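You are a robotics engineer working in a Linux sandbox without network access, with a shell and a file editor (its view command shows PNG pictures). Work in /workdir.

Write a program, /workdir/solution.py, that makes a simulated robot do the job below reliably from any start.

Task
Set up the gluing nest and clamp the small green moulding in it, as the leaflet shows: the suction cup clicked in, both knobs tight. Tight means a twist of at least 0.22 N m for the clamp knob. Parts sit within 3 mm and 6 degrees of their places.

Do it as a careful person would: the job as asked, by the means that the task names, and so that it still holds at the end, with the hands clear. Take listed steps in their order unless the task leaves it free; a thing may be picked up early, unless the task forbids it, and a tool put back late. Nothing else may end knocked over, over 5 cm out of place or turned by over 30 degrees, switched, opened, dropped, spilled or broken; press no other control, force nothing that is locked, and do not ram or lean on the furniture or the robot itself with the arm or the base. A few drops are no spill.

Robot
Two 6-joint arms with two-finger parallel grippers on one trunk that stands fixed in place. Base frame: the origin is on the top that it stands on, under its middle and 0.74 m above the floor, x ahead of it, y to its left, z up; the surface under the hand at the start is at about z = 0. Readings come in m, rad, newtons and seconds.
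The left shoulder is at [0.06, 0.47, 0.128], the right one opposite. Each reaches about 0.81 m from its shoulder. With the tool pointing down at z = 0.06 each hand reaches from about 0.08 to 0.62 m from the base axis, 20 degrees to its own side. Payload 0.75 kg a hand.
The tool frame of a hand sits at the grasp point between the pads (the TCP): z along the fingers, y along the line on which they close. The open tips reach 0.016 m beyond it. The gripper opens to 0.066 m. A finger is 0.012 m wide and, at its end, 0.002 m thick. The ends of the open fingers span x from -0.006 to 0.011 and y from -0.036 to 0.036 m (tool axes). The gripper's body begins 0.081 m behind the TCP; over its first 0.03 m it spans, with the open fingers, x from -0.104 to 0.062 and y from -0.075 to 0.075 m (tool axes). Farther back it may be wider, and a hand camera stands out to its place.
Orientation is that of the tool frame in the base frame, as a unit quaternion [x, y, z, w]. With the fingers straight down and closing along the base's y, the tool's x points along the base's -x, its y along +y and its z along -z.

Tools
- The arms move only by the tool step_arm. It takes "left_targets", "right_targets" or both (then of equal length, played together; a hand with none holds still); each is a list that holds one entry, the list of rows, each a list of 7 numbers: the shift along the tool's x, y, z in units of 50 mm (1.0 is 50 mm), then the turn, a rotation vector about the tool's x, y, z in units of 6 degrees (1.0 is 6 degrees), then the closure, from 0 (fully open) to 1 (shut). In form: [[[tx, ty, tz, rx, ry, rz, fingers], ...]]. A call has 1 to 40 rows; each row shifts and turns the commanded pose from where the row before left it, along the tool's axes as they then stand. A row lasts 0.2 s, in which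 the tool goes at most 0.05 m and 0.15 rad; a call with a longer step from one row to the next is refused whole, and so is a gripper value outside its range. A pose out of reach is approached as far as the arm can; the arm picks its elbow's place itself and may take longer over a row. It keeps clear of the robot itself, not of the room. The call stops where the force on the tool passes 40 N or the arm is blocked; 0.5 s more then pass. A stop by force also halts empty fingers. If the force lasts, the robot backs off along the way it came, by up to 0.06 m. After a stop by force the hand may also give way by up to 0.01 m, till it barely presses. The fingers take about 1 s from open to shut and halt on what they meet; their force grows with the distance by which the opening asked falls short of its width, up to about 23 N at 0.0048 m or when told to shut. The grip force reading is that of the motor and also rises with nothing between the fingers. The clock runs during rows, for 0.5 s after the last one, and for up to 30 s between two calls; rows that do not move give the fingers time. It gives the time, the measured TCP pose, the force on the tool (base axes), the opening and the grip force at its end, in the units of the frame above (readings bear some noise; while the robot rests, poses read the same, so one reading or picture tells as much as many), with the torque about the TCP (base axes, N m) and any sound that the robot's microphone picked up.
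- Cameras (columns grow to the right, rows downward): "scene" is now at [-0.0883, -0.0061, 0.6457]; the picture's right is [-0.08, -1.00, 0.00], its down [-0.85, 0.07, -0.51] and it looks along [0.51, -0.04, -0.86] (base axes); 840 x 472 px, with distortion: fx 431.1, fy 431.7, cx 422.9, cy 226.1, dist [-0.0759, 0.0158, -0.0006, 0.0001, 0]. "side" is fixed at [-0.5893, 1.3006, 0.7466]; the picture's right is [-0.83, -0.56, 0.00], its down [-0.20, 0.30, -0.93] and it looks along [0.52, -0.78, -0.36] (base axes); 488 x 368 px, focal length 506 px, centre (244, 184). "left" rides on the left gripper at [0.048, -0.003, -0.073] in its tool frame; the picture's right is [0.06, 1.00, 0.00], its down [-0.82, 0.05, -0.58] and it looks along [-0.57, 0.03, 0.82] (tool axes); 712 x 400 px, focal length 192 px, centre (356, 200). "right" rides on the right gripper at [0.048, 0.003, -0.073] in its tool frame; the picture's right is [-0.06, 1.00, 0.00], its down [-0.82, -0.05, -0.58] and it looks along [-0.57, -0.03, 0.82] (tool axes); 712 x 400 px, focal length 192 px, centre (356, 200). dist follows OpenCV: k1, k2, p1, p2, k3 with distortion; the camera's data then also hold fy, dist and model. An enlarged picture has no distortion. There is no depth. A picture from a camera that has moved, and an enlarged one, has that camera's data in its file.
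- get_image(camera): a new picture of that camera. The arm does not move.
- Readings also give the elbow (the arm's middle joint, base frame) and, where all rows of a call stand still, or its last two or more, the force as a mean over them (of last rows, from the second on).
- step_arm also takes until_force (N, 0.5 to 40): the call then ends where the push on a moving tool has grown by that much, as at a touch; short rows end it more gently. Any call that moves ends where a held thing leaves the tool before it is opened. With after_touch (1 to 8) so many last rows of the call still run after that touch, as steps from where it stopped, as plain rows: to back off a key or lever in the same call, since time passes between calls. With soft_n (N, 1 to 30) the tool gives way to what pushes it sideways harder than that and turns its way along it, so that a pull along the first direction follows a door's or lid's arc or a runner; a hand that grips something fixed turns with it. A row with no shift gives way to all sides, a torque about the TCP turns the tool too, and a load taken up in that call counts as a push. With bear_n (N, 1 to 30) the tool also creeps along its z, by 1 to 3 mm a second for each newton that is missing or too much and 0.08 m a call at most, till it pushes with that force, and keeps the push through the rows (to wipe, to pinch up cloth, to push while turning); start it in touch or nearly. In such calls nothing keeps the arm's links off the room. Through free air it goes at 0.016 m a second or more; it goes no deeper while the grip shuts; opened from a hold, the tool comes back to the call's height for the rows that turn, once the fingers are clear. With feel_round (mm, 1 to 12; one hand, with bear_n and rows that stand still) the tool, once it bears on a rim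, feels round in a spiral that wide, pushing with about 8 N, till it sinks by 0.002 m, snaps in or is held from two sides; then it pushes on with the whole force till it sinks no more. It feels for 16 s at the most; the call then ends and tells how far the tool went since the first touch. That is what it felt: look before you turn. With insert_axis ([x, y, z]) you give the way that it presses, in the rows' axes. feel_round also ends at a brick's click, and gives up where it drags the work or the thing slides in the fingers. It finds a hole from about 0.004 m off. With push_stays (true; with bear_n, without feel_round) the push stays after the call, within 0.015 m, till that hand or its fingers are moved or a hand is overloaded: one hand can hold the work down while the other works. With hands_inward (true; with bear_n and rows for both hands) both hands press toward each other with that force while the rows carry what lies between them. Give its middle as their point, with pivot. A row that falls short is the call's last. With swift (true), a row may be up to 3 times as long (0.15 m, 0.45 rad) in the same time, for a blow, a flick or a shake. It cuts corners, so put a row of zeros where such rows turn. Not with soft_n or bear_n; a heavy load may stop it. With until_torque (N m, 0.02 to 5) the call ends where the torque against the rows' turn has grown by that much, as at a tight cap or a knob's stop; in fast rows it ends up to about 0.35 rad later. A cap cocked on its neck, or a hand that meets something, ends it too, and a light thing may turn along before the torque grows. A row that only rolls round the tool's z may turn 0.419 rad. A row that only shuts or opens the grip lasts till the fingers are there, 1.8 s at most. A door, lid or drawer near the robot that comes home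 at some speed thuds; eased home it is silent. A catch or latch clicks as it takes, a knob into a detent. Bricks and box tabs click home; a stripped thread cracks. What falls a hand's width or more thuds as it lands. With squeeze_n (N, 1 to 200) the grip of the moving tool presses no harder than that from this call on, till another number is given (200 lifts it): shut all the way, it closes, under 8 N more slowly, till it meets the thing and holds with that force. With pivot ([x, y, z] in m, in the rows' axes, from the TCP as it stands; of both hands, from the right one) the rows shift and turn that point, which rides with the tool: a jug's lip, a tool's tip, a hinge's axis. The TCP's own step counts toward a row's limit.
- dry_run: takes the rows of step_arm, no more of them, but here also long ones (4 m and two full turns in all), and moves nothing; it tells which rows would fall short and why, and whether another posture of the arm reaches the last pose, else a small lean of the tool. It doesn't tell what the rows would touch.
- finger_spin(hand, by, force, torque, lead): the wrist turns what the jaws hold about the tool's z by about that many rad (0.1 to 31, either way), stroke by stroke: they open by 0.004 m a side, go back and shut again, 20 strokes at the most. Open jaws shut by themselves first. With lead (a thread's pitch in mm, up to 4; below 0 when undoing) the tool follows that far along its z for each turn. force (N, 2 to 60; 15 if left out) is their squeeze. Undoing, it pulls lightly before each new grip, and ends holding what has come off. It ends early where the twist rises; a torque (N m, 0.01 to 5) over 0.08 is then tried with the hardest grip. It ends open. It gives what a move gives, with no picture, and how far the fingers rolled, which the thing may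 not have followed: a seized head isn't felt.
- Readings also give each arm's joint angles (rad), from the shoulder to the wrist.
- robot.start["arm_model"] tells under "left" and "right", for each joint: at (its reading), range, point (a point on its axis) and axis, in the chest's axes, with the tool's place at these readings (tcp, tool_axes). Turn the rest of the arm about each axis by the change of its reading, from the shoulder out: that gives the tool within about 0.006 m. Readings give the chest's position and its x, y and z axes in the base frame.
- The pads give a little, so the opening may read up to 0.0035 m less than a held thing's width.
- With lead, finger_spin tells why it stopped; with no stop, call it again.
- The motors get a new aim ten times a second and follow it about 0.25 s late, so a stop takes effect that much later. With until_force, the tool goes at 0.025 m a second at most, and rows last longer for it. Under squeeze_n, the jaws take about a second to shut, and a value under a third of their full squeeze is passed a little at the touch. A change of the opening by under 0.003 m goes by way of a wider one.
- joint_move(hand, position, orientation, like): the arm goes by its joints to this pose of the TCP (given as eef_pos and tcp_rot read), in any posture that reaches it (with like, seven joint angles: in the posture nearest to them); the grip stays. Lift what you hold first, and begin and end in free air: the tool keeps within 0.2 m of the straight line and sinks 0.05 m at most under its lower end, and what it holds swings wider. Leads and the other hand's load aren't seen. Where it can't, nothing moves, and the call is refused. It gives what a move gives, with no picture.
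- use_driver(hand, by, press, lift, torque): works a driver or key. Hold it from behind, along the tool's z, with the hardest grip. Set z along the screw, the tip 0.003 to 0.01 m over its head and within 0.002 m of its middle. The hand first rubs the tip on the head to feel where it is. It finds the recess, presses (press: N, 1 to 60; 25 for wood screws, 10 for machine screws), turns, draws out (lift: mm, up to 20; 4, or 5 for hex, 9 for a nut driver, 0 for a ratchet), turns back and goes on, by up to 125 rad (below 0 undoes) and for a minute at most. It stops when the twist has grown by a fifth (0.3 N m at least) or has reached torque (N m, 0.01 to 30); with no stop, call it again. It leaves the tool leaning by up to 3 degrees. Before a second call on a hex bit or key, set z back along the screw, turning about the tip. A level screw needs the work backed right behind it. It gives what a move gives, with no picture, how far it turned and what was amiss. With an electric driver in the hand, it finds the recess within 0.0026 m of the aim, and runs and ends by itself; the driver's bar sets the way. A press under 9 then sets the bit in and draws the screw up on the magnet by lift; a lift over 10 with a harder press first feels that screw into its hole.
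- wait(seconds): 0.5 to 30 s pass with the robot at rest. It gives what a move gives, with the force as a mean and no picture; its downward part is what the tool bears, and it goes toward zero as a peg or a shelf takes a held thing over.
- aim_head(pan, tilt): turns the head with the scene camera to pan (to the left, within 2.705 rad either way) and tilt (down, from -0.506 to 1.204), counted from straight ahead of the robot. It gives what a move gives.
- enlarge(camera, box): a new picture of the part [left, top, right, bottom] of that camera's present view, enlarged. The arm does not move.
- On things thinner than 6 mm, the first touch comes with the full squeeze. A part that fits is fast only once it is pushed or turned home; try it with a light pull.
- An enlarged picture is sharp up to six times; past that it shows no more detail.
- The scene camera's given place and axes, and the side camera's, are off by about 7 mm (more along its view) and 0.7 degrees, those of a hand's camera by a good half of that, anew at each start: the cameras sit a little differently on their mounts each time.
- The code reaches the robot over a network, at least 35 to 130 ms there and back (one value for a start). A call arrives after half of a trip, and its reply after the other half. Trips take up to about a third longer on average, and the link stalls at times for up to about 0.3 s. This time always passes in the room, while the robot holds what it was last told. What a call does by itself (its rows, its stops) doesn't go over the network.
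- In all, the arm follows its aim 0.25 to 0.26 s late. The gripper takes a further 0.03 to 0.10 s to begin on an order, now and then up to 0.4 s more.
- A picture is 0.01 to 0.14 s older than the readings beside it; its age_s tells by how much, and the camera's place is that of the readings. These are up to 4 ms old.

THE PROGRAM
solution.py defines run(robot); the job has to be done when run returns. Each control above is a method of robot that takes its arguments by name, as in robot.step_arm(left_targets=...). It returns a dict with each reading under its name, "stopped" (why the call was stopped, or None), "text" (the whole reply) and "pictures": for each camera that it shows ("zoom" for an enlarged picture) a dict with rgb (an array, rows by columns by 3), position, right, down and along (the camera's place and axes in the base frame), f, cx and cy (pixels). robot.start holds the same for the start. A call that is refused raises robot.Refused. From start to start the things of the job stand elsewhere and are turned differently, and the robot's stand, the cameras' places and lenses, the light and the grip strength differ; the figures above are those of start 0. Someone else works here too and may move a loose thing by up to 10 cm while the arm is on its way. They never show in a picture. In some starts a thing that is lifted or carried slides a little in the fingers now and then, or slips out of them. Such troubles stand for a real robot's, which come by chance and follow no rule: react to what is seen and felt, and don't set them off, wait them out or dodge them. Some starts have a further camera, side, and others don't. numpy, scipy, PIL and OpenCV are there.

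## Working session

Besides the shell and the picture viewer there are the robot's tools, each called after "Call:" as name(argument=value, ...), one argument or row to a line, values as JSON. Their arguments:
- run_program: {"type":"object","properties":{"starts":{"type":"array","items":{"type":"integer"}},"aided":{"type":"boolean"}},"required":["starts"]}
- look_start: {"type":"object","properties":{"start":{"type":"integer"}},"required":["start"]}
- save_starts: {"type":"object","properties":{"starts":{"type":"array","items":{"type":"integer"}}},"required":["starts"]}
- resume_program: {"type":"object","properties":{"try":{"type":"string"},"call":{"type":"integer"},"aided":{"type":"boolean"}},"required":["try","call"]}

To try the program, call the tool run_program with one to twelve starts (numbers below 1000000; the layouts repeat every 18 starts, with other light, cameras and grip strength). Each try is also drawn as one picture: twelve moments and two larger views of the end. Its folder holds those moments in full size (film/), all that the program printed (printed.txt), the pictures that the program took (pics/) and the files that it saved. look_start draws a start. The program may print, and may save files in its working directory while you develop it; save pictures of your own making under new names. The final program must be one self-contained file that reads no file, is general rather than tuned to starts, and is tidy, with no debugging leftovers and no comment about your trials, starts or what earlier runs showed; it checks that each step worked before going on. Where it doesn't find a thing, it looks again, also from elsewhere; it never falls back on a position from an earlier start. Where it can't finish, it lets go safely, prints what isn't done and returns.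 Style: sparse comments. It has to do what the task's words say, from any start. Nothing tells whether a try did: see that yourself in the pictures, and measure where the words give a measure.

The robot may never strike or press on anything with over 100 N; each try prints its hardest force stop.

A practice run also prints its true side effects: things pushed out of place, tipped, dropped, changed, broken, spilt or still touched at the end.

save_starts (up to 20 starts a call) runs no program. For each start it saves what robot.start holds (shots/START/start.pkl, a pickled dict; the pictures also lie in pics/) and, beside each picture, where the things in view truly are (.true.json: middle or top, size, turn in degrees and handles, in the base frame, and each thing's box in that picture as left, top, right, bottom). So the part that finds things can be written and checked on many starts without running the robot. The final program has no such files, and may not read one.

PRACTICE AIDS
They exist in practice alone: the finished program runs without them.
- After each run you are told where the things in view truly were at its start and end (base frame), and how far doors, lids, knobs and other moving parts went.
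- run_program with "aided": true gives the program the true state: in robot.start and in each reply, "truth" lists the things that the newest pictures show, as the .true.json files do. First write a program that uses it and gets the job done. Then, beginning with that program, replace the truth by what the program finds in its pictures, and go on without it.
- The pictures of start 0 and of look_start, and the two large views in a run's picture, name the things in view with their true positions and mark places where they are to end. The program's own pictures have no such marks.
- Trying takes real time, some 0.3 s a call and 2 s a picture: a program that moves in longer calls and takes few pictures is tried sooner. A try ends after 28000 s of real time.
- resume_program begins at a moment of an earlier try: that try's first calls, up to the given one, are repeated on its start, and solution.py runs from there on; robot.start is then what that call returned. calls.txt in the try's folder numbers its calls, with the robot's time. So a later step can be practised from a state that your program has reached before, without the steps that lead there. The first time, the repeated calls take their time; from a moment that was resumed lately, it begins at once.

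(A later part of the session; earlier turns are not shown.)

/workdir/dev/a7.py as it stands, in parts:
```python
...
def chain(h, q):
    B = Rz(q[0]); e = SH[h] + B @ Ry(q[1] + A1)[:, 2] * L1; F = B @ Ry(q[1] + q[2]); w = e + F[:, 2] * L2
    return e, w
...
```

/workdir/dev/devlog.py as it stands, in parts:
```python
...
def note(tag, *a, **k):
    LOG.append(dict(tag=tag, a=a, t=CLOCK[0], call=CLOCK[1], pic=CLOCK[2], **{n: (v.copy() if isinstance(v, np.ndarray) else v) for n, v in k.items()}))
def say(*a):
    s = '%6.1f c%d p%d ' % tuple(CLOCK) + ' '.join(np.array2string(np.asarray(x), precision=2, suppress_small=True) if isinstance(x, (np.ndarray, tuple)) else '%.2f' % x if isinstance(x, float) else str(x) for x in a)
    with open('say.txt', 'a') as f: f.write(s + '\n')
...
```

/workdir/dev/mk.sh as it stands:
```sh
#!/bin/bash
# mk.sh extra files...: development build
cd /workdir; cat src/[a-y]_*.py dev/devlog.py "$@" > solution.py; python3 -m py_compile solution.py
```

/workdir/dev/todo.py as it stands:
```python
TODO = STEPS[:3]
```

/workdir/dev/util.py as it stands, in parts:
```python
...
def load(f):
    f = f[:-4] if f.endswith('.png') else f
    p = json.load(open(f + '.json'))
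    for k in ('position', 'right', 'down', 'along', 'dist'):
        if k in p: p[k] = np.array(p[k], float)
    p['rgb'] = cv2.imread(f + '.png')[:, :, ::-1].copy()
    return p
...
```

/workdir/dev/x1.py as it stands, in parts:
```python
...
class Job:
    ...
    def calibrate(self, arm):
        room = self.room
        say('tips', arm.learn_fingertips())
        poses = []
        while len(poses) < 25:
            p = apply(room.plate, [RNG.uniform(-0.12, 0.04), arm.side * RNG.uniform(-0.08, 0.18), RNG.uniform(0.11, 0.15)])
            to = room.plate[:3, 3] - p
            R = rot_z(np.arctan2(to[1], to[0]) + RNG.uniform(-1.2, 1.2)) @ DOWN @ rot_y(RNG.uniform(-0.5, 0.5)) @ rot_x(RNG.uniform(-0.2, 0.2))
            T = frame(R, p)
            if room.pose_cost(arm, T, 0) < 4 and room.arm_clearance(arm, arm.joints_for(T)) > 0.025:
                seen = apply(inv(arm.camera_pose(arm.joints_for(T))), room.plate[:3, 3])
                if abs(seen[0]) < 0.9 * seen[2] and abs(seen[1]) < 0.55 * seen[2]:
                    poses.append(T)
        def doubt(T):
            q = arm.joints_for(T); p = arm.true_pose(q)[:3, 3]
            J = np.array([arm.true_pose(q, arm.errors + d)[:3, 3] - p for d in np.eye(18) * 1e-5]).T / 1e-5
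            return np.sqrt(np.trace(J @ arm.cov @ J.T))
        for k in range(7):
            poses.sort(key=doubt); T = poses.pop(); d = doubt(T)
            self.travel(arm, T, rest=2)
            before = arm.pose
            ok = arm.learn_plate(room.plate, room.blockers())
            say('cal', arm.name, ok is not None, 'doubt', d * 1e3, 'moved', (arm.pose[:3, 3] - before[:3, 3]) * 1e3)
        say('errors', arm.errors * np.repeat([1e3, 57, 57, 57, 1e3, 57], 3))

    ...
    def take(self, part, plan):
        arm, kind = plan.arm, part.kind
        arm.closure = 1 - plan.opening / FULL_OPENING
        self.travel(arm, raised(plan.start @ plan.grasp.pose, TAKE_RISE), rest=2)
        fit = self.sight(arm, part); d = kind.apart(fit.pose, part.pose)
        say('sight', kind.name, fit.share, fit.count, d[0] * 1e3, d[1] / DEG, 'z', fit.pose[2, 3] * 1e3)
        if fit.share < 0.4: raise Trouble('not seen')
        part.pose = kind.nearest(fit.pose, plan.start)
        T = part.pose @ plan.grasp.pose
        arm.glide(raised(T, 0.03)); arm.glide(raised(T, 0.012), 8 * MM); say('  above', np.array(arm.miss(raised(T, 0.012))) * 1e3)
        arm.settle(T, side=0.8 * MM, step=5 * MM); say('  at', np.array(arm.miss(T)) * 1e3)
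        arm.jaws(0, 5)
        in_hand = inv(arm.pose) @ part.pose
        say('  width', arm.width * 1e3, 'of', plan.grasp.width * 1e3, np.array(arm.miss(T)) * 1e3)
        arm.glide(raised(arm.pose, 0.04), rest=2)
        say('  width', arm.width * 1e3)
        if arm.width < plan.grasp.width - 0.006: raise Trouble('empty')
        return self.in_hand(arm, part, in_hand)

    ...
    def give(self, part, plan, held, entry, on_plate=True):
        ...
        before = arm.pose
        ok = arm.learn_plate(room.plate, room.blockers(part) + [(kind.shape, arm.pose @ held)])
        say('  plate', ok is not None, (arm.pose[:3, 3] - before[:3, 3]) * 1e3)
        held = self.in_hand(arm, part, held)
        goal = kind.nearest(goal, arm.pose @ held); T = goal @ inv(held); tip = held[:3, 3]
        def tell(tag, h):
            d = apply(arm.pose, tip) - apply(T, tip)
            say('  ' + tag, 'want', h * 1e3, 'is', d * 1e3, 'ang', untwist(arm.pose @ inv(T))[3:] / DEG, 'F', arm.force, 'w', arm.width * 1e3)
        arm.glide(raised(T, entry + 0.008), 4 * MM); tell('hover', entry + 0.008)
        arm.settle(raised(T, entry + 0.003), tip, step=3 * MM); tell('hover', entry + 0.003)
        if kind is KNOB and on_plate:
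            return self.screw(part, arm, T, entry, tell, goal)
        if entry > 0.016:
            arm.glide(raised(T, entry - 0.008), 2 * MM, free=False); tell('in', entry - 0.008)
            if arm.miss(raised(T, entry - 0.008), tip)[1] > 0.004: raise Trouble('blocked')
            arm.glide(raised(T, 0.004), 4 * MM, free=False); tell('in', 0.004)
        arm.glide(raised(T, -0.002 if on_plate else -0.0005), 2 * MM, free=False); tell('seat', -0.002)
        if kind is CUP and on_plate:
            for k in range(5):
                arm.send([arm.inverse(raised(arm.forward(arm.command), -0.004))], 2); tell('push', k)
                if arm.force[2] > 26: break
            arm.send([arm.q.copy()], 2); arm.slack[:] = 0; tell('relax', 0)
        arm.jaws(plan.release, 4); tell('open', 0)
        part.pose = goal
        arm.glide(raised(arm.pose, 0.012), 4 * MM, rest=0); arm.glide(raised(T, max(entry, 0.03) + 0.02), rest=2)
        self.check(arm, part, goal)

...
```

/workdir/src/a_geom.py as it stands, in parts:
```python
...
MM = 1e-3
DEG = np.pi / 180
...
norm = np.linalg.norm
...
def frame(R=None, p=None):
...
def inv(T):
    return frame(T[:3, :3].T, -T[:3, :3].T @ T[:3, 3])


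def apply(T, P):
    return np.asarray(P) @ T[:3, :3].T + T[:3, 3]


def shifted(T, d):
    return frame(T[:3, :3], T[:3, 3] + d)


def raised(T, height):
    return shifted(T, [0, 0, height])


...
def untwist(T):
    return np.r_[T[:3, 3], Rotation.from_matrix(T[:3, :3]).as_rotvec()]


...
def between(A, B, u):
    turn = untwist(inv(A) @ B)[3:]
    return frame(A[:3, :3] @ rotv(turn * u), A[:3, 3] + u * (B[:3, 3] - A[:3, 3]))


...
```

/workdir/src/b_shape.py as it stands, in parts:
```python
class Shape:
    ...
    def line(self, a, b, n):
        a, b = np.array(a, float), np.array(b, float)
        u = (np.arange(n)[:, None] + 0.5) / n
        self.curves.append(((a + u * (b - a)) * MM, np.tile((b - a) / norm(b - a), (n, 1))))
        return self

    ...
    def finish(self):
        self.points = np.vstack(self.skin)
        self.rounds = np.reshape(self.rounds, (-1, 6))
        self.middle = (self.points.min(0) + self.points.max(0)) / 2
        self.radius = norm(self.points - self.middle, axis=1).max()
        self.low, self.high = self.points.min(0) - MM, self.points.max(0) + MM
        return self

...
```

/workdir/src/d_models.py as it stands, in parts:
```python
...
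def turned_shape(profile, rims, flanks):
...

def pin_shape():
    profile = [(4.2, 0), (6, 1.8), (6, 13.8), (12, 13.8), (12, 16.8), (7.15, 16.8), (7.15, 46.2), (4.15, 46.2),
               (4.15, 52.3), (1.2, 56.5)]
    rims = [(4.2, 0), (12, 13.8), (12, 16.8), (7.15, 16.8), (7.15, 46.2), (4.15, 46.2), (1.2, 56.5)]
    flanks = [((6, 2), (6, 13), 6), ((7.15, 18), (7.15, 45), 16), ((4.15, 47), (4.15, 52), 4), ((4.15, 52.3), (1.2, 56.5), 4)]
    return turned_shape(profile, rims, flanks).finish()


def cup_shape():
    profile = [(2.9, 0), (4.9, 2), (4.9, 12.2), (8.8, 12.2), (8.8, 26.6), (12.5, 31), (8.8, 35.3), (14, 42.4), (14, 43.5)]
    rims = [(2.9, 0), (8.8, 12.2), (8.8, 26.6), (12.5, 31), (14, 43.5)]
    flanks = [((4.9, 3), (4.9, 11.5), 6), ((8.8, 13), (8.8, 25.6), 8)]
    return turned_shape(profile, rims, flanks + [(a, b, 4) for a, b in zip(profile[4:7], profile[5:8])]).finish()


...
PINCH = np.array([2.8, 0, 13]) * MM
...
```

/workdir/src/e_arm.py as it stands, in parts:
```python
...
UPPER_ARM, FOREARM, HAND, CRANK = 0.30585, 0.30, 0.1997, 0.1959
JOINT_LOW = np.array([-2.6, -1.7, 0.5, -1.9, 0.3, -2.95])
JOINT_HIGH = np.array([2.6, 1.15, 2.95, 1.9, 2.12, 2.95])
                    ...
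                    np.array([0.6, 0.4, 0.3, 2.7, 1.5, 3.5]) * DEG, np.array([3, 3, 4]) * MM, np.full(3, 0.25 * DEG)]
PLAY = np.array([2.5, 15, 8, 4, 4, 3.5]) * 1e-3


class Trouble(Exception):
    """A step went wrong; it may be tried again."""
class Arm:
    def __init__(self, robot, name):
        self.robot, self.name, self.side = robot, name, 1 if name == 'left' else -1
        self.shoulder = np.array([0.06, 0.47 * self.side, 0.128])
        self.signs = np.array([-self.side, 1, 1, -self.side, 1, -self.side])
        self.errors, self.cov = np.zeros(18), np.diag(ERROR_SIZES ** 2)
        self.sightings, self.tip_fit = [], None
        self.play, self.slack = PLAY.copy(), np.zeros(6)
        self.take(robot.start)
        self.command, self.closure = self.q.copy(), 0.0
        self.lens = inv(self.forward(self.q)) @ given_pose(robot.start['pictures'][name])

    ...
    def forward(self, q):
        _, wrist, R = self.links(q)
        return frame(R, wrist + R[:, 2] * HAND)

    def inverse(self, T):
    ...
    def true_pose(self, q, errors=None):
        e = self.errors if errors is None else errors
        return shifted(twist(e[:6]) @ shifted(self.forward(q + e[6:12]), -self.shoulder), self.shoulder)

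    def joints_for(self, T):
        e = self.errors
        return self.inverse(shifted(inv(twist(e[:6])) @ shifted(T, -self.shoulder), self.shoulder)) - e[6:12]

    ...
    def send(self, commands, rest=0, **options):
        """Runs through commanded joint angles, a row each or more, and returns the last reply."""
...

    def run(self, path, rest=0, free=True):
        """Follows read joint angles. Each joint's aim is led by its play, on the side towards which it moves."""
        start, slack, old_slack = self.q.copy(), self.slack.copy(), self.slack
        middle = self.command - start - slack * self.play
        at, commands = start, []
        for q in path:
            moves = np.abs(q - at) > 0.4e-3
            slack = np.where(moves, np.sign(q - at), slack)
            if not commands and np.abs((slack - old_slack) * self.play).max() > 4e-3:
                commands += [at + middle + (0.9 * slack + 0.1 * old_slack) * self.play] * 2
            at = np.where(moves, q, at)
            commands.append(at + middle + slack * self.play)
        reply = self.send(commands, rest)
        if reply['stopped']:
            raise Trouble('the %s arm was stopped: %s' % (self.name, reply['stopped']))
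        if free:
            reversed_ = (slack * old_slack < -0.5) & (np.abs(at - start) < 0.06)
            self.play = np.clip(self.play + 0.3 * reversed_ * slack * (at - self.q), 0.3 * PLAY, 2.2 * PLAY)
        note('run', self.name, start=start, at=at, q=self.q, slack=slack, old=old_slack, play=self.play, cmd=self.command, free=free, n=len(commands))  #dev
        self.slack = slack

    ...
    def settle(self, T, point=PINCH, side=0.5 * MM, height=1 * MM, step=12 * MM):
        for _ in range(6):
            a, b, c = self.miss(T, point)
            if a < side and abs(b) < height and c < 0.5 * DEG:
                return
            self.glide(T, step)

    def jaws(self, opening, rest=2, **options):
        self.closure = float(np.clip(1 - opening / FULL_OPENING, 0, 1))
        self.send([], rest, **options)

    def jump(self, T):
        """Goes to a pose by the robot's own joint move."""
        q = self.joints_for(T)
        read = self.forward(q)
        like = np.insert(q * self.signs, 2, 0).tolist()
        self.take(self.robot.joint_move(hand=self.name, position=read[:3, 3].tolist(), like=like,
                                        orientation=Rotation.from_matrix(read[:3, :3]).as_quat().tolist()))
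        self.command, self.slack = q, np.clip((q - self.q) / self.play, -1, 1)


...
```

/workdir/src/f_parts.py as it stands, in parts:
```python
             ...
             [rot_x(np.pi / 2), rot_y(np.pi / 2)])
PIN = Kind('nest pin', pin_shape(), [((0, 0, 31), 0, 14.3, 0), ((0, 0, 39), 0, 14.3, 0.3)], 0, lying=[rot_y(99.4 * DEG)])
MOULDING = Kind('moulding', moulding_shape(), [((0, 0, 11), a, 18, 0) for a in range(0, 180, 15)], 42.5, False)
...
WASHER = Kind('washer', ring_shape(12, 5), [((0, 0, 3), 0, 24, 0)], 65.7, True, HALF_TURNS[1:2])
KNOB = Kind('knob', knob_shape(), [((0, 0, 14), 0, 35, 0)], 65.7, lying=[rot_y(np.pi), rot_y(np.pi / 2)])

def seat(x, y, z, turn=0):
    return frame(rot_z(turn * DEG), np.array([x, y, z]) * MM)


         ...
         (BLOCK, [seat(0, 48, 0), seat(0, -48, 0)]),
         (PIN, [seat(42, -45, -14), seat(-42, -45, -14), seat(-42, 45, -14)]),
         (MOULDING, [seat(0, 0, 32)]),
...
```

```bash
cd /workdir/dev; cat > b6.py <<'E'
import pickle, numpy as np, sys
np.set_printoptions(precision=1, suppress=True, linewidth=220)
for run in sys.argv[1:]:
  L = pickle.load(open(run + '/log.pkl', 'rb'))
  for side in 'lr':
    R = [e for e in L if e['tag'] == 'run' and e['a'][0][0] == side and e['free']]
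    q = np.array([e['q'] for e in R]); d = np.array([e['q'] - e['start'] for e in R]); E = np.array([e['cmd'] - e['q'] for e in R]) * 1e3; S = np.array([e['slack'] for e in R])
    r1 = 0.306 * np.sin(q[:, 1] + 0.196); r2 = 0.3 * np.sin(q[:, 1] + q[:, 2]); r3 = 0.2 * np.sin(q[:, 1] + q[:, 2] + q[:, 4])
    for j in range(6):
        for s in (1, -1):
            for name, big in (('small', (np.abs(d[:, j]) > 0.002) & (np.abs(d[:, j]) < 0.012)), ('mid', (np.abs(d[:, j]) >= 0.012) & (np.abs(d[:, j]) < 0.15)), ('big', np.abs(d[:, j]) >= 0.15)):
                m = big & (S[:, j] == s)
                if m.sum() > 1:
                    t = ''
                    if j == 1 and m.sum() > 4:
                        A = np.c_[np.ones(m.sum()), (r1 + r2 * 0.6)[m]]; c = np.linalg.lstsq(A, E[m, j], rcond=None)[0]; t = 'fit %s sd %.1f' % (c, (E[m, j] - A @ c).std())
                    print(side, j, '%+d' % s, '%-5s' % name, 'n%3d mean %6.1f sd %4.1f' % (m.sum(), E[m, j].mean(), E[m, j].std()), t)
E
python3 b6.py ../runs/008_start0
```

```text
l 0 +1 small n 11 mean    2.6 sd  1.3 
l 0 +1 big   n  8 mean    6.0 sd  4.8 
l 0 -1 small n  9 mean   -2.3 sd  1.7 
l 0 -1 mid   n  2 mean   -1.7 sd  0.4 
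l 0 -1 big   n  8 mean   -2.4 sd  2.9 
l 1 +1 small n 10 mean  -11.1 sd  5.0 fit [-8.  -8.1] sd 5.0
l 1 +1 mid   n 14 mean   -9.4 sd  3.8 fit [ -0.9 -24.9] sd 3.2
l 1 +1 big   n  8 mean   -8.5 sd  4.5 fit [-9.2  1.9] sd 4.5
l 1 -1 small n  7 mean  -49.4 sd  9.7 fit [ -11.3 -102.4] sd 5.3
l 1 -1 mid   n 13 mean  -46.2 sd  8.1 fit [-10.4 -98.5] sd 3.1
l 1 -1 big   n  7 mean  -25.6 sd  9.7 fit [-14.4 -53.5] sd 6.6
l 2 +1 small n 13 mean    7.2 sd  4.5 
l 2 +1 mid   n 18 mean    5.3 sd  5.7 
l 2 +1 big   n 10 mean    1.2 sd  5.5 
l 2 -1 small n  6 mean   -7.0 sd  5.5 
l 2 -1 mid   n 15 mean   -9.5 sd  7.3 
l 2 -1 big   n  5 mean  -13.5 sd  8.4 
l 3 +1 small n 17 mean    2.7 sd  3.6 
l 3 +1 mid   n  2 mean    3.3 sd  1.7 
l 3 +1 big   n  5 mean    1.5 sd  2.2 
l 3 -1 small n 19 mean   -1.6 sd  3.2 
l 3 -1 mid   n  7 mean   -0.4 sd  2.1 
l 3 -1 big   n  4 mean   -4.3 sd  1.1 
l 4 +1 small n 14 mean    2.6 sd  4.5 
l 4 +1 mid   n 15 mean    1.3 sd  4.9 
l 4 +1 big   n  7 mean    5.3 sd  4.1 
l 4 -1 small n 11 mean   -5.0 sd  3.8 
l 4 -1 mid   n 20 mean   -4.0 sd  4.3 
l 4 -1 big   n  9 mean   -3.3 sd  4.2 
l 5 +1 small n 13 mean    2.0 sd  2.2 
l 5 +1 mid   n  6 mean    0.4 sd  3.0 
l 5 +1 big   n  5 mean    3.8 sd  3.9 
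l 5 -1 small n 22 mean   -2.0 sd  2.8 
l 5 -1 mid   n  5 mean   -3.2 sd  2.5 
l 5 -1 big   n 11 mean   -3.0 sd  5.1 
r 0 +1 small n  3 mean    0.7 sd  0.5 
r 0 +1 big   n  7 mean    1.5 sd  1.6 
r 0 -1 small n  4 mean   -4.2 sd  1.1 
r 0 -1 big   n  6 mean   -6.4 sd  2.2 
r 1 +1 small n  5 mean   -1.1 sd  1.8 fit [-4.5  9.3] sd 1.8
r 1 +1 mid   n  9 mean   -3.7 sd  3.9 fit [ 19.3 -63.8] sd 1.3
r 1 +1 big   n  5 mean   -4.1 sd  6.8 fit [ 19.7 -68.5] sd 3.9
r 1 -1 small n  3 mean  -49.2 sd  0.2 
r 1 -1 mid   n  3 mean  -42.2 sd  6.4 
r 1 -1 big   n  6 mean  -27.5 sd 12.1 fit [  -7.1 -105.4] sd 2.4
r 2 +1 small n  8 mean    0.2 sd  3.4 
r 2 +1 mid   n  9 mean    0.6 sd  3.5 
r 2 +1 big   n  6 mean    1.2 sd  2.9 
r 2 -1 small n  7 mean  -13.1 sd  5.4 
r 2 -1 mid   n  7 mean  -11.5 sd  4.0 
r 2 -1 big   n  6 mean   -5.6 sd  9.6 
r 3 +1 small n  6 mean    1.7 sd  1.9 
r 3 +1 mid   n  2 mean    0.9 sd  0.1 
r 3 +1 big   n  4 mean    4.0 sd  1.2 
r 3 -1 small n 11 mean   -0.9 sd  1.3 
r 3 -1 big   n  4 mean   -4.5 sd  2.4 
r 4 +1 small n  8 mean    2.7 sd  4.8 
r 4 +1 mid   n  7 mean    1.6 sd  3.3 
r 4 +1 big   n  4 mean    4.6 sd  1.3 
r 4 -1 small n  2 mean   -3.9 sd  0.6 
r 4 -1 mid   n 13 mean   -5.1 sd  2.9 
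r 4 -1 big   n  6 mean   -9.2 sd  6.9 
r 5 +1 small n  8 mean    1.9 sd  2.3 
r 5 +1 big   n  7 mean    1.9 sd  3.0 
r 5 -1 small n 12 mean   -1.4 sd  1.4 
r 5 -1 big   n  6 mean   -4.6 sd  2.9 
```

```bash
cd /workdir; python3 - <<'E'
import re
s = open('src/e_arm.py').read()
s = s.replace("PLAY = np.array([2.5, 15, 8, 4, 4, 3.5]) * 1e-3\n", "REVERSAL_COSTS = np.array([0.15, 1.5, 0.6, 0.15, 0.2, 0.05])\n")
s = s.replace("self.play, self.slack = PLAY.copy(), np.zeros(6)", "self.bias, self.slack = np.zeros(6), np.zeros(6)")
a = s.index("    def run(self, path"); b = s.index("    def jaws(")
s = s[:a] + '''    def lead(self, q, slack):
        """How far each joint's aim must lie beyond it against sag and friction, by the way it moves."""
        load = UPPER_ARM * np.sin(q[1] + CRANK) + 0.6 * FOREARM * np.sin(q[1] + q[2])
        sag = np.array([0, -73 * load, -3.5, 0, 0, 0])
        friction = np.array([2.5, 9 + 27 * max(load, 0), 6, 2, 3.5, 2.2])
        return self.bias + (sag + slack * friction) * 1e-3

    def run(self, path, rest=0, free=True):
        """Follows read joint angles."""
        start, slack, aim, commands = self.q.copy(), self.slack, self.command, []
        at, moved = start, np.zeros(6, bool)
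        for q in path:
            moves = np.abs(q - at) > 0.5e-3
            slack, before = np.where(moves, np.sign(q - at), slack), slack
            if not commands and (slack != before)[1:3].any():
                commands += [np.where(moves, at + self.lead(at, 0.9 * slack + 0.1 * before), aim)] * 2
            at, moved = np.where(moves, q, at), moved | moves
            aim = np.where(moves, at + self.lead(at, slack), aim)
            commands.append(aim)
        reply = self.send(commands, rest)
        if reply['stopped']:
            raise Trouble('the %s arm was stopped: %s' % (self.name, reply['stopped']))
        note('run', self.name, start=start, at=at, q=self.q, slack=slack, old=self.slack, play=self.bias, cmd=self.command, free=free, n=len(commands))  #dev
        self.slack = slack
        if free:
            self.bias = np.clip(self.bias + 0.6 * moved * (at - self.q), -0.02, 0.02)
        return reply

    def spared(self, T, point):
        """Joint angles that bring the point nearly to T without turning joints back for a trifle."""
        q = self.joints_for(T)
        step = q - self.q
        reversing = np.flatnonzero((step * self.slack < 0) & (np.abs(step) < 0.012))
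        at = T @ frame(p=point)
        J = np.array([untwist(shifted(self.true_pose(q + d) @ frame(p=point), -at[:3, 3]) @ frame(at[:3, :3].T))
                      for d in np.eye(6) * 1e-5]).T / 1e-5 / np.array([0.7 * MM] * 2 + [2 * MM] + [0.7 * DEG] * 3)[:, None]
        best = np.inf, q
        for held in itertools.chain(*(itertools.combinations(reversing, n) for n in range(len(reversing) + 1))):
            change, free = -step, ~np.isin(range(6), held)
            change[free] = np.linalg.lstsq(J[:, free], -J[:, ~free] @ change[~free], rcond=None)[0]
            cost = norm(J @ change) ** 2 + REVERSAL_COSTS @ ((step + change) * self.slack < -0.5e-3)
            if cost < best[0]:
                best = cost, q + change
        return best[1]

    def glide(self, T, step=12 * MM, point=PINCH, rest=1, free=True):
        """Moves along a straight line."""
        start = self.pose
        d = untwist(inv(start) @ T)
        n = int(max(norm(d[:3]) / step, norm(d[3:]) / (8 * step))) + 1
        path = np.array([self.joints_for(between(start, T, k / n)) for k in range(1, n + 1)])
        if ((path < JOINT_LOW - 0.07) | (path > JOINT_HIGH + 0.07)).any():
            raise Trouble('out of the %s arm\\'s reach' % self.name)
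        end = self.spared(T, point)
        path += np.outer(np.arange(1, n + 1) / n, end - path[-1])
        path[:, np.abs(end - self.q) < 0.5e-3] = self.q[np.abs(end - self.q) < 0.5e-3]
        return self.run(path, rest, free)

    def miss(self, T, point=PINCH):
        """Sideways and upward error of a point that rides with the tool."""
        d = apply(self.pose, point) - apply(T, point)
        return norm(d[:2]), d[2]

    def sink(self, T, point=PINCH, side=0.8 * MM):
        """Comes down to just over T in ever shorter steps, which keep the joints' friction on one side."""
        for _ in range(8):
            off, height = self.miss(T, point)
            say('      sink', off * 1e3, height * 1e3)  #dev
            if off < side and -2 * MM < height < 2 * MM:
                break
            side += 0.08 * MM
            if height > 2 * MM:
                self.glide(raised(T, height * 0.3 if height > 5 * MM else 0), 5 * MM, point)
            else:
                self.glide(raised(T, height - 0.7 * MM if height > -1 * MM else 0.002), 5 * MM, point)

''' + s[b:]
s = s.replace("self.command, self.slack = q, np.clip((q - self.q) / self.play, -1, 1)", "self.command, self.slack = q, np.zeros(6)")
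open('src/e_arm.py', 'w').write(s)

s = open('src/d_models.py').read()
a = s.index("def pin_shape"); b = s.index("def cup_shape")
s = s[:a] + '''def pin_shape():
    profile = [(4.2, 0), (6, 1.8), (6, 15), (12, 15), (12, 18), (7.15, 18), (7.15, 47.2), (4.15, 47.2), (4.15, 53.3), (1.2, 57.3)]
    rims = [(4.2, 0), (12, 15), (12, 18), (7.15, 18), (7.15, 47.2), (4.15, 47.2), (1.2, 57.3)]
    flanks = [((6, 2), (6, 14), 6), ((7.15, 19), (7.15, 46), 16), ((4.15, 48), (4.15, 53), 4), ((4.15, 53.3), (1.2, 57.3), 4)]
    return turned_shape(profile, rims, flanks).finish()


''' + s[b:]
open('src/d_models.py', 'w').write(s)
s = open('src/f_parts.py').read()
s = s.replace("[((0, 0, 31), 0, 14.3, 0), ((0, 0, 39), 0, 14.3, 0.3)]", "[((0, 0, 32), 0, 14.3, 0), ((0, 0, 40), 0, 14.3, 0.3)]")
s = s.replace("seat(42, -45, -14), seat(-42, -45, -14), seat(-42, 45, -14)", "seat(42, -45, -15), seat(-42, -45, -15), seat(-42, 45, -15)")
s = s.replace("[((0, 0, 14), 0, 35, 0)]", "[((2.8, 0, 14), 0, 35, 0)]")
open('src/f_parts.py', 'w').write(s)

s = open('dev/x1.py').read()
s = s.replace("for k in range(7):\n            poses.sort", "for k in range(4):\n            poses.sort")
s = s.replace("""        arm.glide(raised(T, 0.03)); arm.glide(raised(T, 0.012), 8 * MM); say('  above', np.array(arm.miss(raised(T, 0.012))) * 1e3)
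        arm.settle(T, side=0.8 * MM, step=5 * MM); say('  at', np.array(arm.miss(T)) * 1e3)""",
"""        arm.glide(raised(T, 0.03)); arm.sink(T, side=1 * MM); say('  at', np.array(arm.miss(T)) * 1e3)""")
s = s.replace("""        arm.glide(raised(T, entry + 0.008), 4 * MM); tell('hover', entry + 0.008)
        arm.settle(raised(T, entry + 0.003), tip, step=3 * MM); tell('hover', entry + 0.003)""",
"""        arm.sink(raised(T, entry + 0.0035), tip); tell('hover', entry + 0.0035)""")
s = s.replace("2 * MM, free=False", "2 * MM, tip, free=False").replace("4 * MM, free=False", "4 * MM, tip, free=False")
s = s.replace("arm.send([arm.inverse(raised(arm.forward(arm.command), -0.004))], 2); tell('push', k)\n                if arm.force[2] > 26: break",
 "r = arm.send([arm.inverse(raised(arm.forward(arm.command), -0.003))], 2); tell('push', k)\n                if arm.force[2] > 20 or r.get('heard'): break")
s = s.replace("arm.send([arm.q.copy()], 2); arm.slack[:] = 0; tell('relax', 0)", "arm.send([arm.q + arm.lead(arm.q, arm.slack)], 2); tell('relax', 0)")
open('dev/x1.py', 'w').write(s)
E
echo 'TODO = STEPS' > dev/todo.py; dev/mk.sh dev/x1.py dev/todo.py; grep -n "KNOB = " src/f_parts.py; python3 listtruth.py 2>/dev/null | head -40
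```

```text
85:KNOB = Kind('knob', knob_shape(), [((2.8, 0, 14), 0, 35, 0)], 65.7, lying=[rot_y(np.pi), rot_y(np.pi / 2)])
start 0 16
   spac 96,-73; spac 195,-338; knob 294,-546; knob 462,-312; stra 351,-239; stra 624,-392; wash 428,-245; wash 428,-195; leaf 0.573,0.013,y-90; pin 337,169; pin 497,311; pin 626,258; bloc 406,-97; bloc 442,-444; moul 302,339; cup 217,211
start 1 16
   spac 300,-283; spac 457,-179; knob 290,-498; knob 464,-122; stra 125,-212; stra 417,-438; wash 478,-295; wash 478,-245; leaf 0.626,-0.046,y-90; pin 457,8; pin 462,-47; pin 494,62 T99 z0.01; bloc 545,-447; bloc 660,-346; moul 168,138; cup 551,400
start 2 16
   spac 103,-240; spac 340,-339; knob 133,-301; knob 236,-422; stra 24,-225; stra 330,49; wash 328,-245; wash 328,-195; leaf 0.471,-0.026,y-88; pin 88,87; pin 267,176; pin 485,244; bloc 39,-142; bloc 212,-223; moul 101,288; cup 127,146
start 3 16
   spac 61,-312; spac 562,-308; knob 202,-344; knob 373,-180; stra 256,-488; stra 439,-406; wash 378,-295; wash 378,-245; leaf 0.525,-0.050,y-88; pin 282,131 T99 z0.01; pin 366,-105; pin 374,12; bloc 112,-323; bloc 223,-267; moul 137,227; cup 219,102 T81 z0.01
start 4 16
   spac 126,-353; spac 238,-172; knob 314,-344; knob 421,-329; stra 305,-242; stra 339,-446; wash 428,-245; wash 428,-195; leaf 0.573,0.003,y-92; pin 336,205; pin 422,408; pin 534,319; bloc 525,-258; bloc 589,-364; moul 100,199; cup 425,55
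start 5 16
   spac 203,-439; spac 456,-325; knob 208,-182; knob 274,-237; stra 327,-169; stra 370,-337; wash 428,-245; wash 428,-195; leaf 0.564,0.044,y-90; pin 420,19; pin 506,381; pin 511,319; bloc 101,-274; bloc 223,-337; moul 272,239; cup 411,83
start 6 16
   spac 386,-467; spac 422,-417; knob 263,-348; knob 341,-400; stra 179,-308; stra 180,-229; wash 370,-271; wash 386,-227; leaf 0.527,-0.042,y-91; pin 246,414; pin 380,56; pin 409,336; bloc 199,-547; bloc 315,-267; moul 159,248; cup 433,206 T81 z0.01
start 7 16
   spac 177,-214; spac 307,-166; knob 155,-344; knob 248,-349; stra 393,-282; stra 677,-167; wash 478,-195; wash 478,-145; leaf 0.619,0.162,y-91; pin 392,406; pin 400,481 T99 z0.01; pin 478,13; bloc 182,-16; bloc 487,-286; moul 249,305; cup 387,471
start 8 16
   spac 381,-56; spac 384,-428; knob 330,-443; knob 526,-378; stra 213,-526; stra 368,-169; wash 378,-295; wash 378,-245; leaf 0.523,-0.040,y-90; pin 372,402 T99 z0.01; pin 375,75; pin 441,208; bloc 351,-352; bloc 450,-281; moul 193,215; cup 380,0
start 9 16
   spac 284,-377; spac 286,-306; knob 388,-134; knob 509,-341; stra 148,-53; stra 159,-272; wash 478,-195; wash 478,-145; leaf 0.618,0.049,y-89; pin 407,231; pin 571,415 T99 z0.01; pin 615,306; bloc 355,-364; bloc 464,21; moul 274,341; cup 112,111
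start 10 16
   spac 223,-212; spac 385,-471; knob 101,-321; knob 103,-224; stra 305,-286; stra 360,-30; wash 378,-245; wash 384,-179 T32 z0.02; leaf 0.525,-0.041,y-92; pin 355,58; pin 450,220; pin 464,366; bloc 204,-350; bloc 354,-380; moul 208,285; cup 335,-102
start 11 16
   spac 246,-402; spac 253,-124; knob 96,-19; knob 415,-366; stra 385,-3; stra 507,-240; wash 378,-195; wash 378,-145; leaf 0.528,0.042,y-89; pin 112,142; pin 315,247 T99 z0.01; pin 372,114; bloc 181,-367; bloc 342,-378; moul 252,440; cup 431,294 T81 z0.01
start 12 16
   spac 455,-181; spac 566,-308; knob 340,-290; knob 486,-487; stra 108,-235; stra 207,-482; wash 478,-295; wash 478,-245; leaf 0.631,-0.046,y-89; pin 337,383; pin 487,70; pin 614,226; bloc 269,-385; bloc 307,-467; moul 250,226; cup 299,334
start 13 16
   spac 294,-217; spac 351,-485; knob 329,-163; knob 508,-306; stra 240,-387; stra 539,-422; wash 428,-245; wash 428,-195; leaf 0.569,0.003,y-91; pin 345,175; pin 483,430; pin 501,296; bloc 203,-169; bloc 332,-397; moul 194,254; cup 384,-67
start 14 16
   spac 284,-400; spac 487,-412; knob 136,-297; knob 193,10; stra 239,-154; stra 386,-230; wash 478,-195; wash 478,-145; leaf 0.619,0.060,y-88; pin 383,333 T99 z0.01; pin 401,265; pin 466,151 T99 z0.01; bloc 364,-133; bloc 467,-23; moul 236,340; cup 465,112
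start 15 16
   spac 38,-114; spac 181,-315; knob 244,-252; knob 501,-376; stra 248,-422; stra 346,-132; wash 378,-295; wash 378,-245; leaf 0.528,-0.089,y-90; pin 276,235; pin 434,165; pin 509,277; bloc 96,-16; bloc 320,-368; moul 159,217; cup 316,367
start 16 16
   spac 223,-377; spac 237,-301; knob 476,-340; knob 532,-474; stra 316,-422; stra 491,-285; wash 378,-295; wash 378,-245; leaf 0.530,0.001,y-91; pin 173,144 T93 z0.011; pin 245,357; pin 395,374; bloc 52,-80; bloc 162,-271; moul 197,222; cup 428,279 T81 z0.01
start 17 16
   spac 303,-207; spac 357,-249; knob 458,-444; knob 595,-434; stra 213,-453; stra 265,-334; wash 478,-295; wash 478,-245; leaf 0.617,-0.050,y-90; pin 324,150; pin 365,182; pin 438,5; bloc 279,-487; bloc 331,-406; moul 288,340; cup 460,-67
```

```bash
cd /workdir; sed -i 's/\[((2.8, 0, 14), 0, 35, 0)\]/[((-2.8, 0, 14), 0, 35, 0)]/' src/f_parts.py; dev/mk.sh dev/x1.py dev/todo.py
```

```text
(no output)
```

Call:
run_program(
  starts=[0,1,3,2],
  aided=true,
)

```text
start 0: the program ran to its end; ended at 400 s after 238 calls; force stops 1, the hardest at 45 N; side effects: none; picture: runs/009_start0/film.png
truly, at the start (base frame, m): nest pin middle [0.626, 0.258, 0.028], turned 131.0 degrees; nest pin middle [0.497, 0.311, 0.028], turned -48.0 degrees; nest pin middle [0.337, 0.169, 0.028], turned 140.0 degrees; small green moulding middle [0.302, 0.339, 0.011], turned -105.0 degrees; rest block middle [0.406, -0.097, 0.016], turned -31.0 degrees; brass spacer middle [0.096, -0.073, 0.018], turned 148.0 degrees; clamp strap middle [0.624, -0.392, 0.006], turned -112.0 degrees; clamp washer middle [0.428, -0.195, 0.027], turned -90.0 degrees; rest block middle [0.442, -0.444, 0.016], turned 127.0 degrees; brass spacer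 middle [0.195, -0.338, 0.018], turned 94.0 degrees; clamp strap middle [0.351, -0.239, 0.006], turned -57.0 degrees; clamp washer middle [0.428, -0.245, 0.027], turned -90.0 degrees; suction cup middle [0.217, 0.211, 0.022], turned -57.0 degrees; clamp knob middle [0.462, -0.312, 0.012], turned -94.0 degrees; clamp knob middle [0.294, -0.546, 0.012], turned -99.0 degrees; leaflet middle [0.573, 0.013, 0.133], turned -90.0 degrees
truly, at the end (base frame, m): nest pin middle [0.626, 0.258, 0.028], turned 131.0 degrees; nest pin middle [0.33, -0.045, 0.033], turned -90.0 degrees; nest pin middle [0.246, -0.045, 0.033], turned 106.0 degrees; small green moulding middle [0.303, 0.004, 0.067], turned -92.0 degrees; rest block middle [0.288, -0.048, 0.036], turned 91.0 degrees; brass spacer middle [0.288, -0.089, 0.038], turned 104.0 degrees; clamp strap middle [0.624, -0.392, 0.006], turned -112.0 degrees; clamp washer middle [0.428, -0.195, 0.027], turned -90.0 degrees; rest block middle [0.288, 0.048, 0.036], turned -90.0 degrees; brass spacer middle [0.195, -0.338, 0.018], turned 94.0 degrees; clamp strap middle [0.288, 0.086, 0.057], turned 91.0 degrees; clamp washer middle [0.428, -0.245, 0.027], turned -90.0 degrees; suction cup middle [0.288, 0.0, 0.03], turned -75.0 degrees; clamp knob middle [0.462, -0.312, 0.012], turned -94.0 degrees; clamp knob middle [0.294, -0.546, 0.012], turned -99.0 degrees; leaflet middle [0.573, 0.013, 0.133], turned -90.0 degrees

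start 1: the program ran to its end; ended at 233 s after 153 calls; force stops 1, the hardest at 60 N; side effects: none; picture: runs/009_start1/film.png
truly, at the start (base frame, m): nest pin middle [0.457, 0.008, 0.028], turned 105.0 degrees; nest pin middle [0.462, -0.047, 0.028], turned -167.0 degrees; nest pin middle [0.494, 0.062, 0.01], turned -88.0 degrees; small green moulding middle [0.168, 0.138, 0.011], turned 170.0 degrees; rest block middle [0.66, -0.346, 0.016], turned -4.0 degrees; brass spacer middle [0.457, -0.179, 0.018], turned -166.0 degrees; clamp strap middle [0.125, -0.212, 0.006], turned -142.0 degrees; clamp washer middle [0.478, -0.245, 0.027], turned -90.0 degrees; rest block middle [0.545, -0.447, 0.016], turned -127.0 degrees; brass spacer middle [0.3, -0.283, 0.018], turned 29.0 degrees; clamp strap middle [0.417, -0.438, 0.006], turned -135.0 degrees; clamp washer middle [0.478, -0.295, 0.027], turned -90.0 degrees; suction cup middle [0.551, 0.4, 0.022], turned -8.0 degrees; clamp knob middle [0.29, -0.498, 0.012], turned -128.0 degrees; clamp knob middle [0.464, -0.122, 0.012], turned 130.0 degrees; leaflet middle [0.626, -0.046, 0.133], turned -90.0 degrees
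truly, at the end (base frame, m): nest pin middle [0.279, -0.085, 0.03], turned 40.0 degrees; nest pin middle [0.38, -0.095, 0.033], turned -122.0 degrees; nest pin middle [0.494, 0.062, 0.01], turned -88.0 degrees; small green moulding middle [0.168, 0.138, 0.011], turned 170.0 degrees; rest block middle [0.66, -0.346, 0.016], turned -4.0 degrees; brass spacer middle [0.457, -0.179, 0.018], turned -166.0 degrees; clamp strap middle [0.125, -0.212, 0.006], turned -142.0 degrees; clamp washer middle [0.478, -0.245, 0.027], turned -90.0 degrees; rest block middle [0.338, -0.002, 0.036], turned -89.0 degrees; brass spacer middle [0.3, -0.283, 0.018], turned 29.0 degrees; clamp strap middle [0.417, -0.438, 0.006], turned -135.0 degrees; clamp washer middle [0.478, -0.295, 0.027], turned -90.0 degrees; suction cup middle [0.338, -0.05, 0.03], turned -75.0 degrees; clamp knob middle [0.29, -0.498, 0.012], turned -128.0 degrees; clamp knob middle [0.464, -0.122, 0.012], turned 130.0 degrees; leaflet middle [0.626, -0.046, 0.133], turned -90.0 degrees

start 3: the program ran to its end; ended at 69 s after 41 calls; force stops 0; side effects: none; picture: runs/009_start3/film.png
truly, at the start (base frame, m): nest pin middle [0.366, -0.105, 0.028], turned -39.0 degrees; nest pin middle [0.374, 0.012, 0.028], turned -136.0 degrees; nest pin middle [0.282, 0.131, 0.01], turned -96.0 degrees; small green moulding middle [0.137, 0.227, 0.011], turned 158.0 degrees; rest block middle [0.112, -0.323, 0.016], turned -144.0 degrees; brass spacer middle [0.562, -0.308, 0.018], turned 53.0 degrees; clamp strap middle [0.256, -0.488, 0.006], turned -124.0 degrees; clamp washer middle [0.378, -0.245, 0.027], turned -90.0 degrees; rest block middle [0.223, -0.267, 0.016], turned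 -144.0 degrees; brass spacer middle [0.061, -0.312, 0.018], turned 88.0 degrees; clamp strap middle [0.439, -0.406, 0.006], turned 166.0 degrees; clamp washer middle [0.378, -0.295, 0.027], turned -90.0 degrees; suction cup middle [0.219, 0.102, 0.01], turned -12.0 degrees; clamp knob middle [0.202, -0.344, 0.012], turned -98.0 degrees; clamp knob middle [0.373, -0.18, 0.012], turned -179.0 degrees; leaflet middle [0.525, -0.05, 0.133], turned -88.0 degrees
truly, at the end (base frame, m): nest pin middle [0.366, -0.105, 0.028], turned -39.0 degrees; nest pin middle [0.374, 0.012, 0.028], turned -136.0 degrees; nest pin middle [0.282, 0.131, 0.01], turned -96.0 degrees; small green moulding middle [0.137, 0.227, 0.011], turned 158.0 degrees; rest block middle [0.112, -0.323, 0.016], turned -144.0 degrees; brass spacer middle [0.562, -0.308, 0.018], turned 53.0 degrees; clamp strap middle [0.256, -0.488, 0.006], turned -124.0 degrees; clamp washer middle [0.378, -0.245, 0.027], turned -90.0 degrees; rest block middle [0.223, -0.267, 0.016], turned -144.0 degrees; brass spacer middle [0.061, -0.312, 0.018], turned 88.0 degrees; clamp strap middle [0.439, -0.406, 0.006], turned 166.0 degrees; clamp washer middle [0.378, -0.295, 0.027], turned -90.0 degrees; suction cup middle [0.219, 0.102, 0.01], turned -12.0 degrees; clamp knob middle [0.202, -0.344, 0.012], turned -98.0 degrees; clamp knob middle [0.373, -0.18, 0.012], turned -179.0 degrees; leaflet middle [0.525, -0.05, 0.133], turned -88.0 degrees

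start 2: the program ran to its end; ended at 464 s after 288 calls; force stops 0; side effects: ns knob1 is still touched; picture: runs/009_start2/film.png
truly, at the start (base frame, m): nest pin middle [0.267, 0.176, 0.028], turned 51.0 degrees; nest pin middle [0.485, 0.244, 0.028], turned 145.0 degrees; nest pin middle [0.088, 0.087, 0.028], turned 26.0 degrees; small green moulding middle [0.101, 0.288, 0.011], turned -97.0 degrees; rest block middle [0.039, -0.142, 0.016], turned -152.0 degrees; brass spacer middle [0.103, -0.24, 0.018], turned 106.0 degrees; clamp strap middle [0.33, 0.049, 0.006], turned 80.0 degrees; clamp washer middle [0.328, -0.195, 0.027], turned -90.0 degrees; rest block middle [0.212, -0.223, 0.016], turned -75.0 degrees; brass spacer middle [0.34, -0.339, 0.018], turned -53.0 degrees; clamp strap middle [0.024, -0.225, 0.006], turned -1.0 degrees; clamp washer middle [0.328, -0.245, 0.027], turned -90.0 degrees; suction cup middle [0.127, 0.146, 0.022], turned -108.0 degrees; clamp knob middle [0.236, -0.422, 0.012], turned -110.0 degrees; clamp knob middle [0.133, -0.301, 0.012], turned 76.0 degrees; leaflet middle [0.471, -0.026, 0.133], turned -88.0 degrees
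truly, at the end (base frame, m): nest pin middle [0.146, -0.045, 0.033], turned 75.0 degrees; nest pin middle [0.485, 0.244, 0.028], turned 145.0 degrees; nest pin middle [0.23, -0.045, 0.033], turned 120.0 degrees; small green moulding middle [0.203, -0.001, 0.062], turned -90.0 degrees; rest block middle [0.188, -0.048, 0.036], turned -90.0 degrees; brass spacer middle [0.166, -0.245, 0.018], turned 106.0 degrees; clamp strap middle [0.188, 0.086, 0.057], turned 90.0 degrees; clamp washer middle [0.188, 0.09, 0.065], turned -60.0 degrees; rest block middle [0.188, 0.048, 0.036], turned -90.0 degrees; brass spacer middle [0.34, -0.339, 0.018], turned -53.0 degrees; clamp strap middle [0.188, -0.086, 0.058], turned -90.0 degrees; clamp washer middle [0.188, -0.09, 0.066], turned -6.0 degrees; suction cup middle [0.188, 0.0, 0.03], turned -60.0 degrees; clamp knob middle [0.235, -0.423, 0.012], turned -110.0 degrees; clamp knob middle [0.188, -0.089, 0.101], turned 105.0 degrees; leaflet middle [0.471, -0.026, 0.133], turned -88.0 degrees
```

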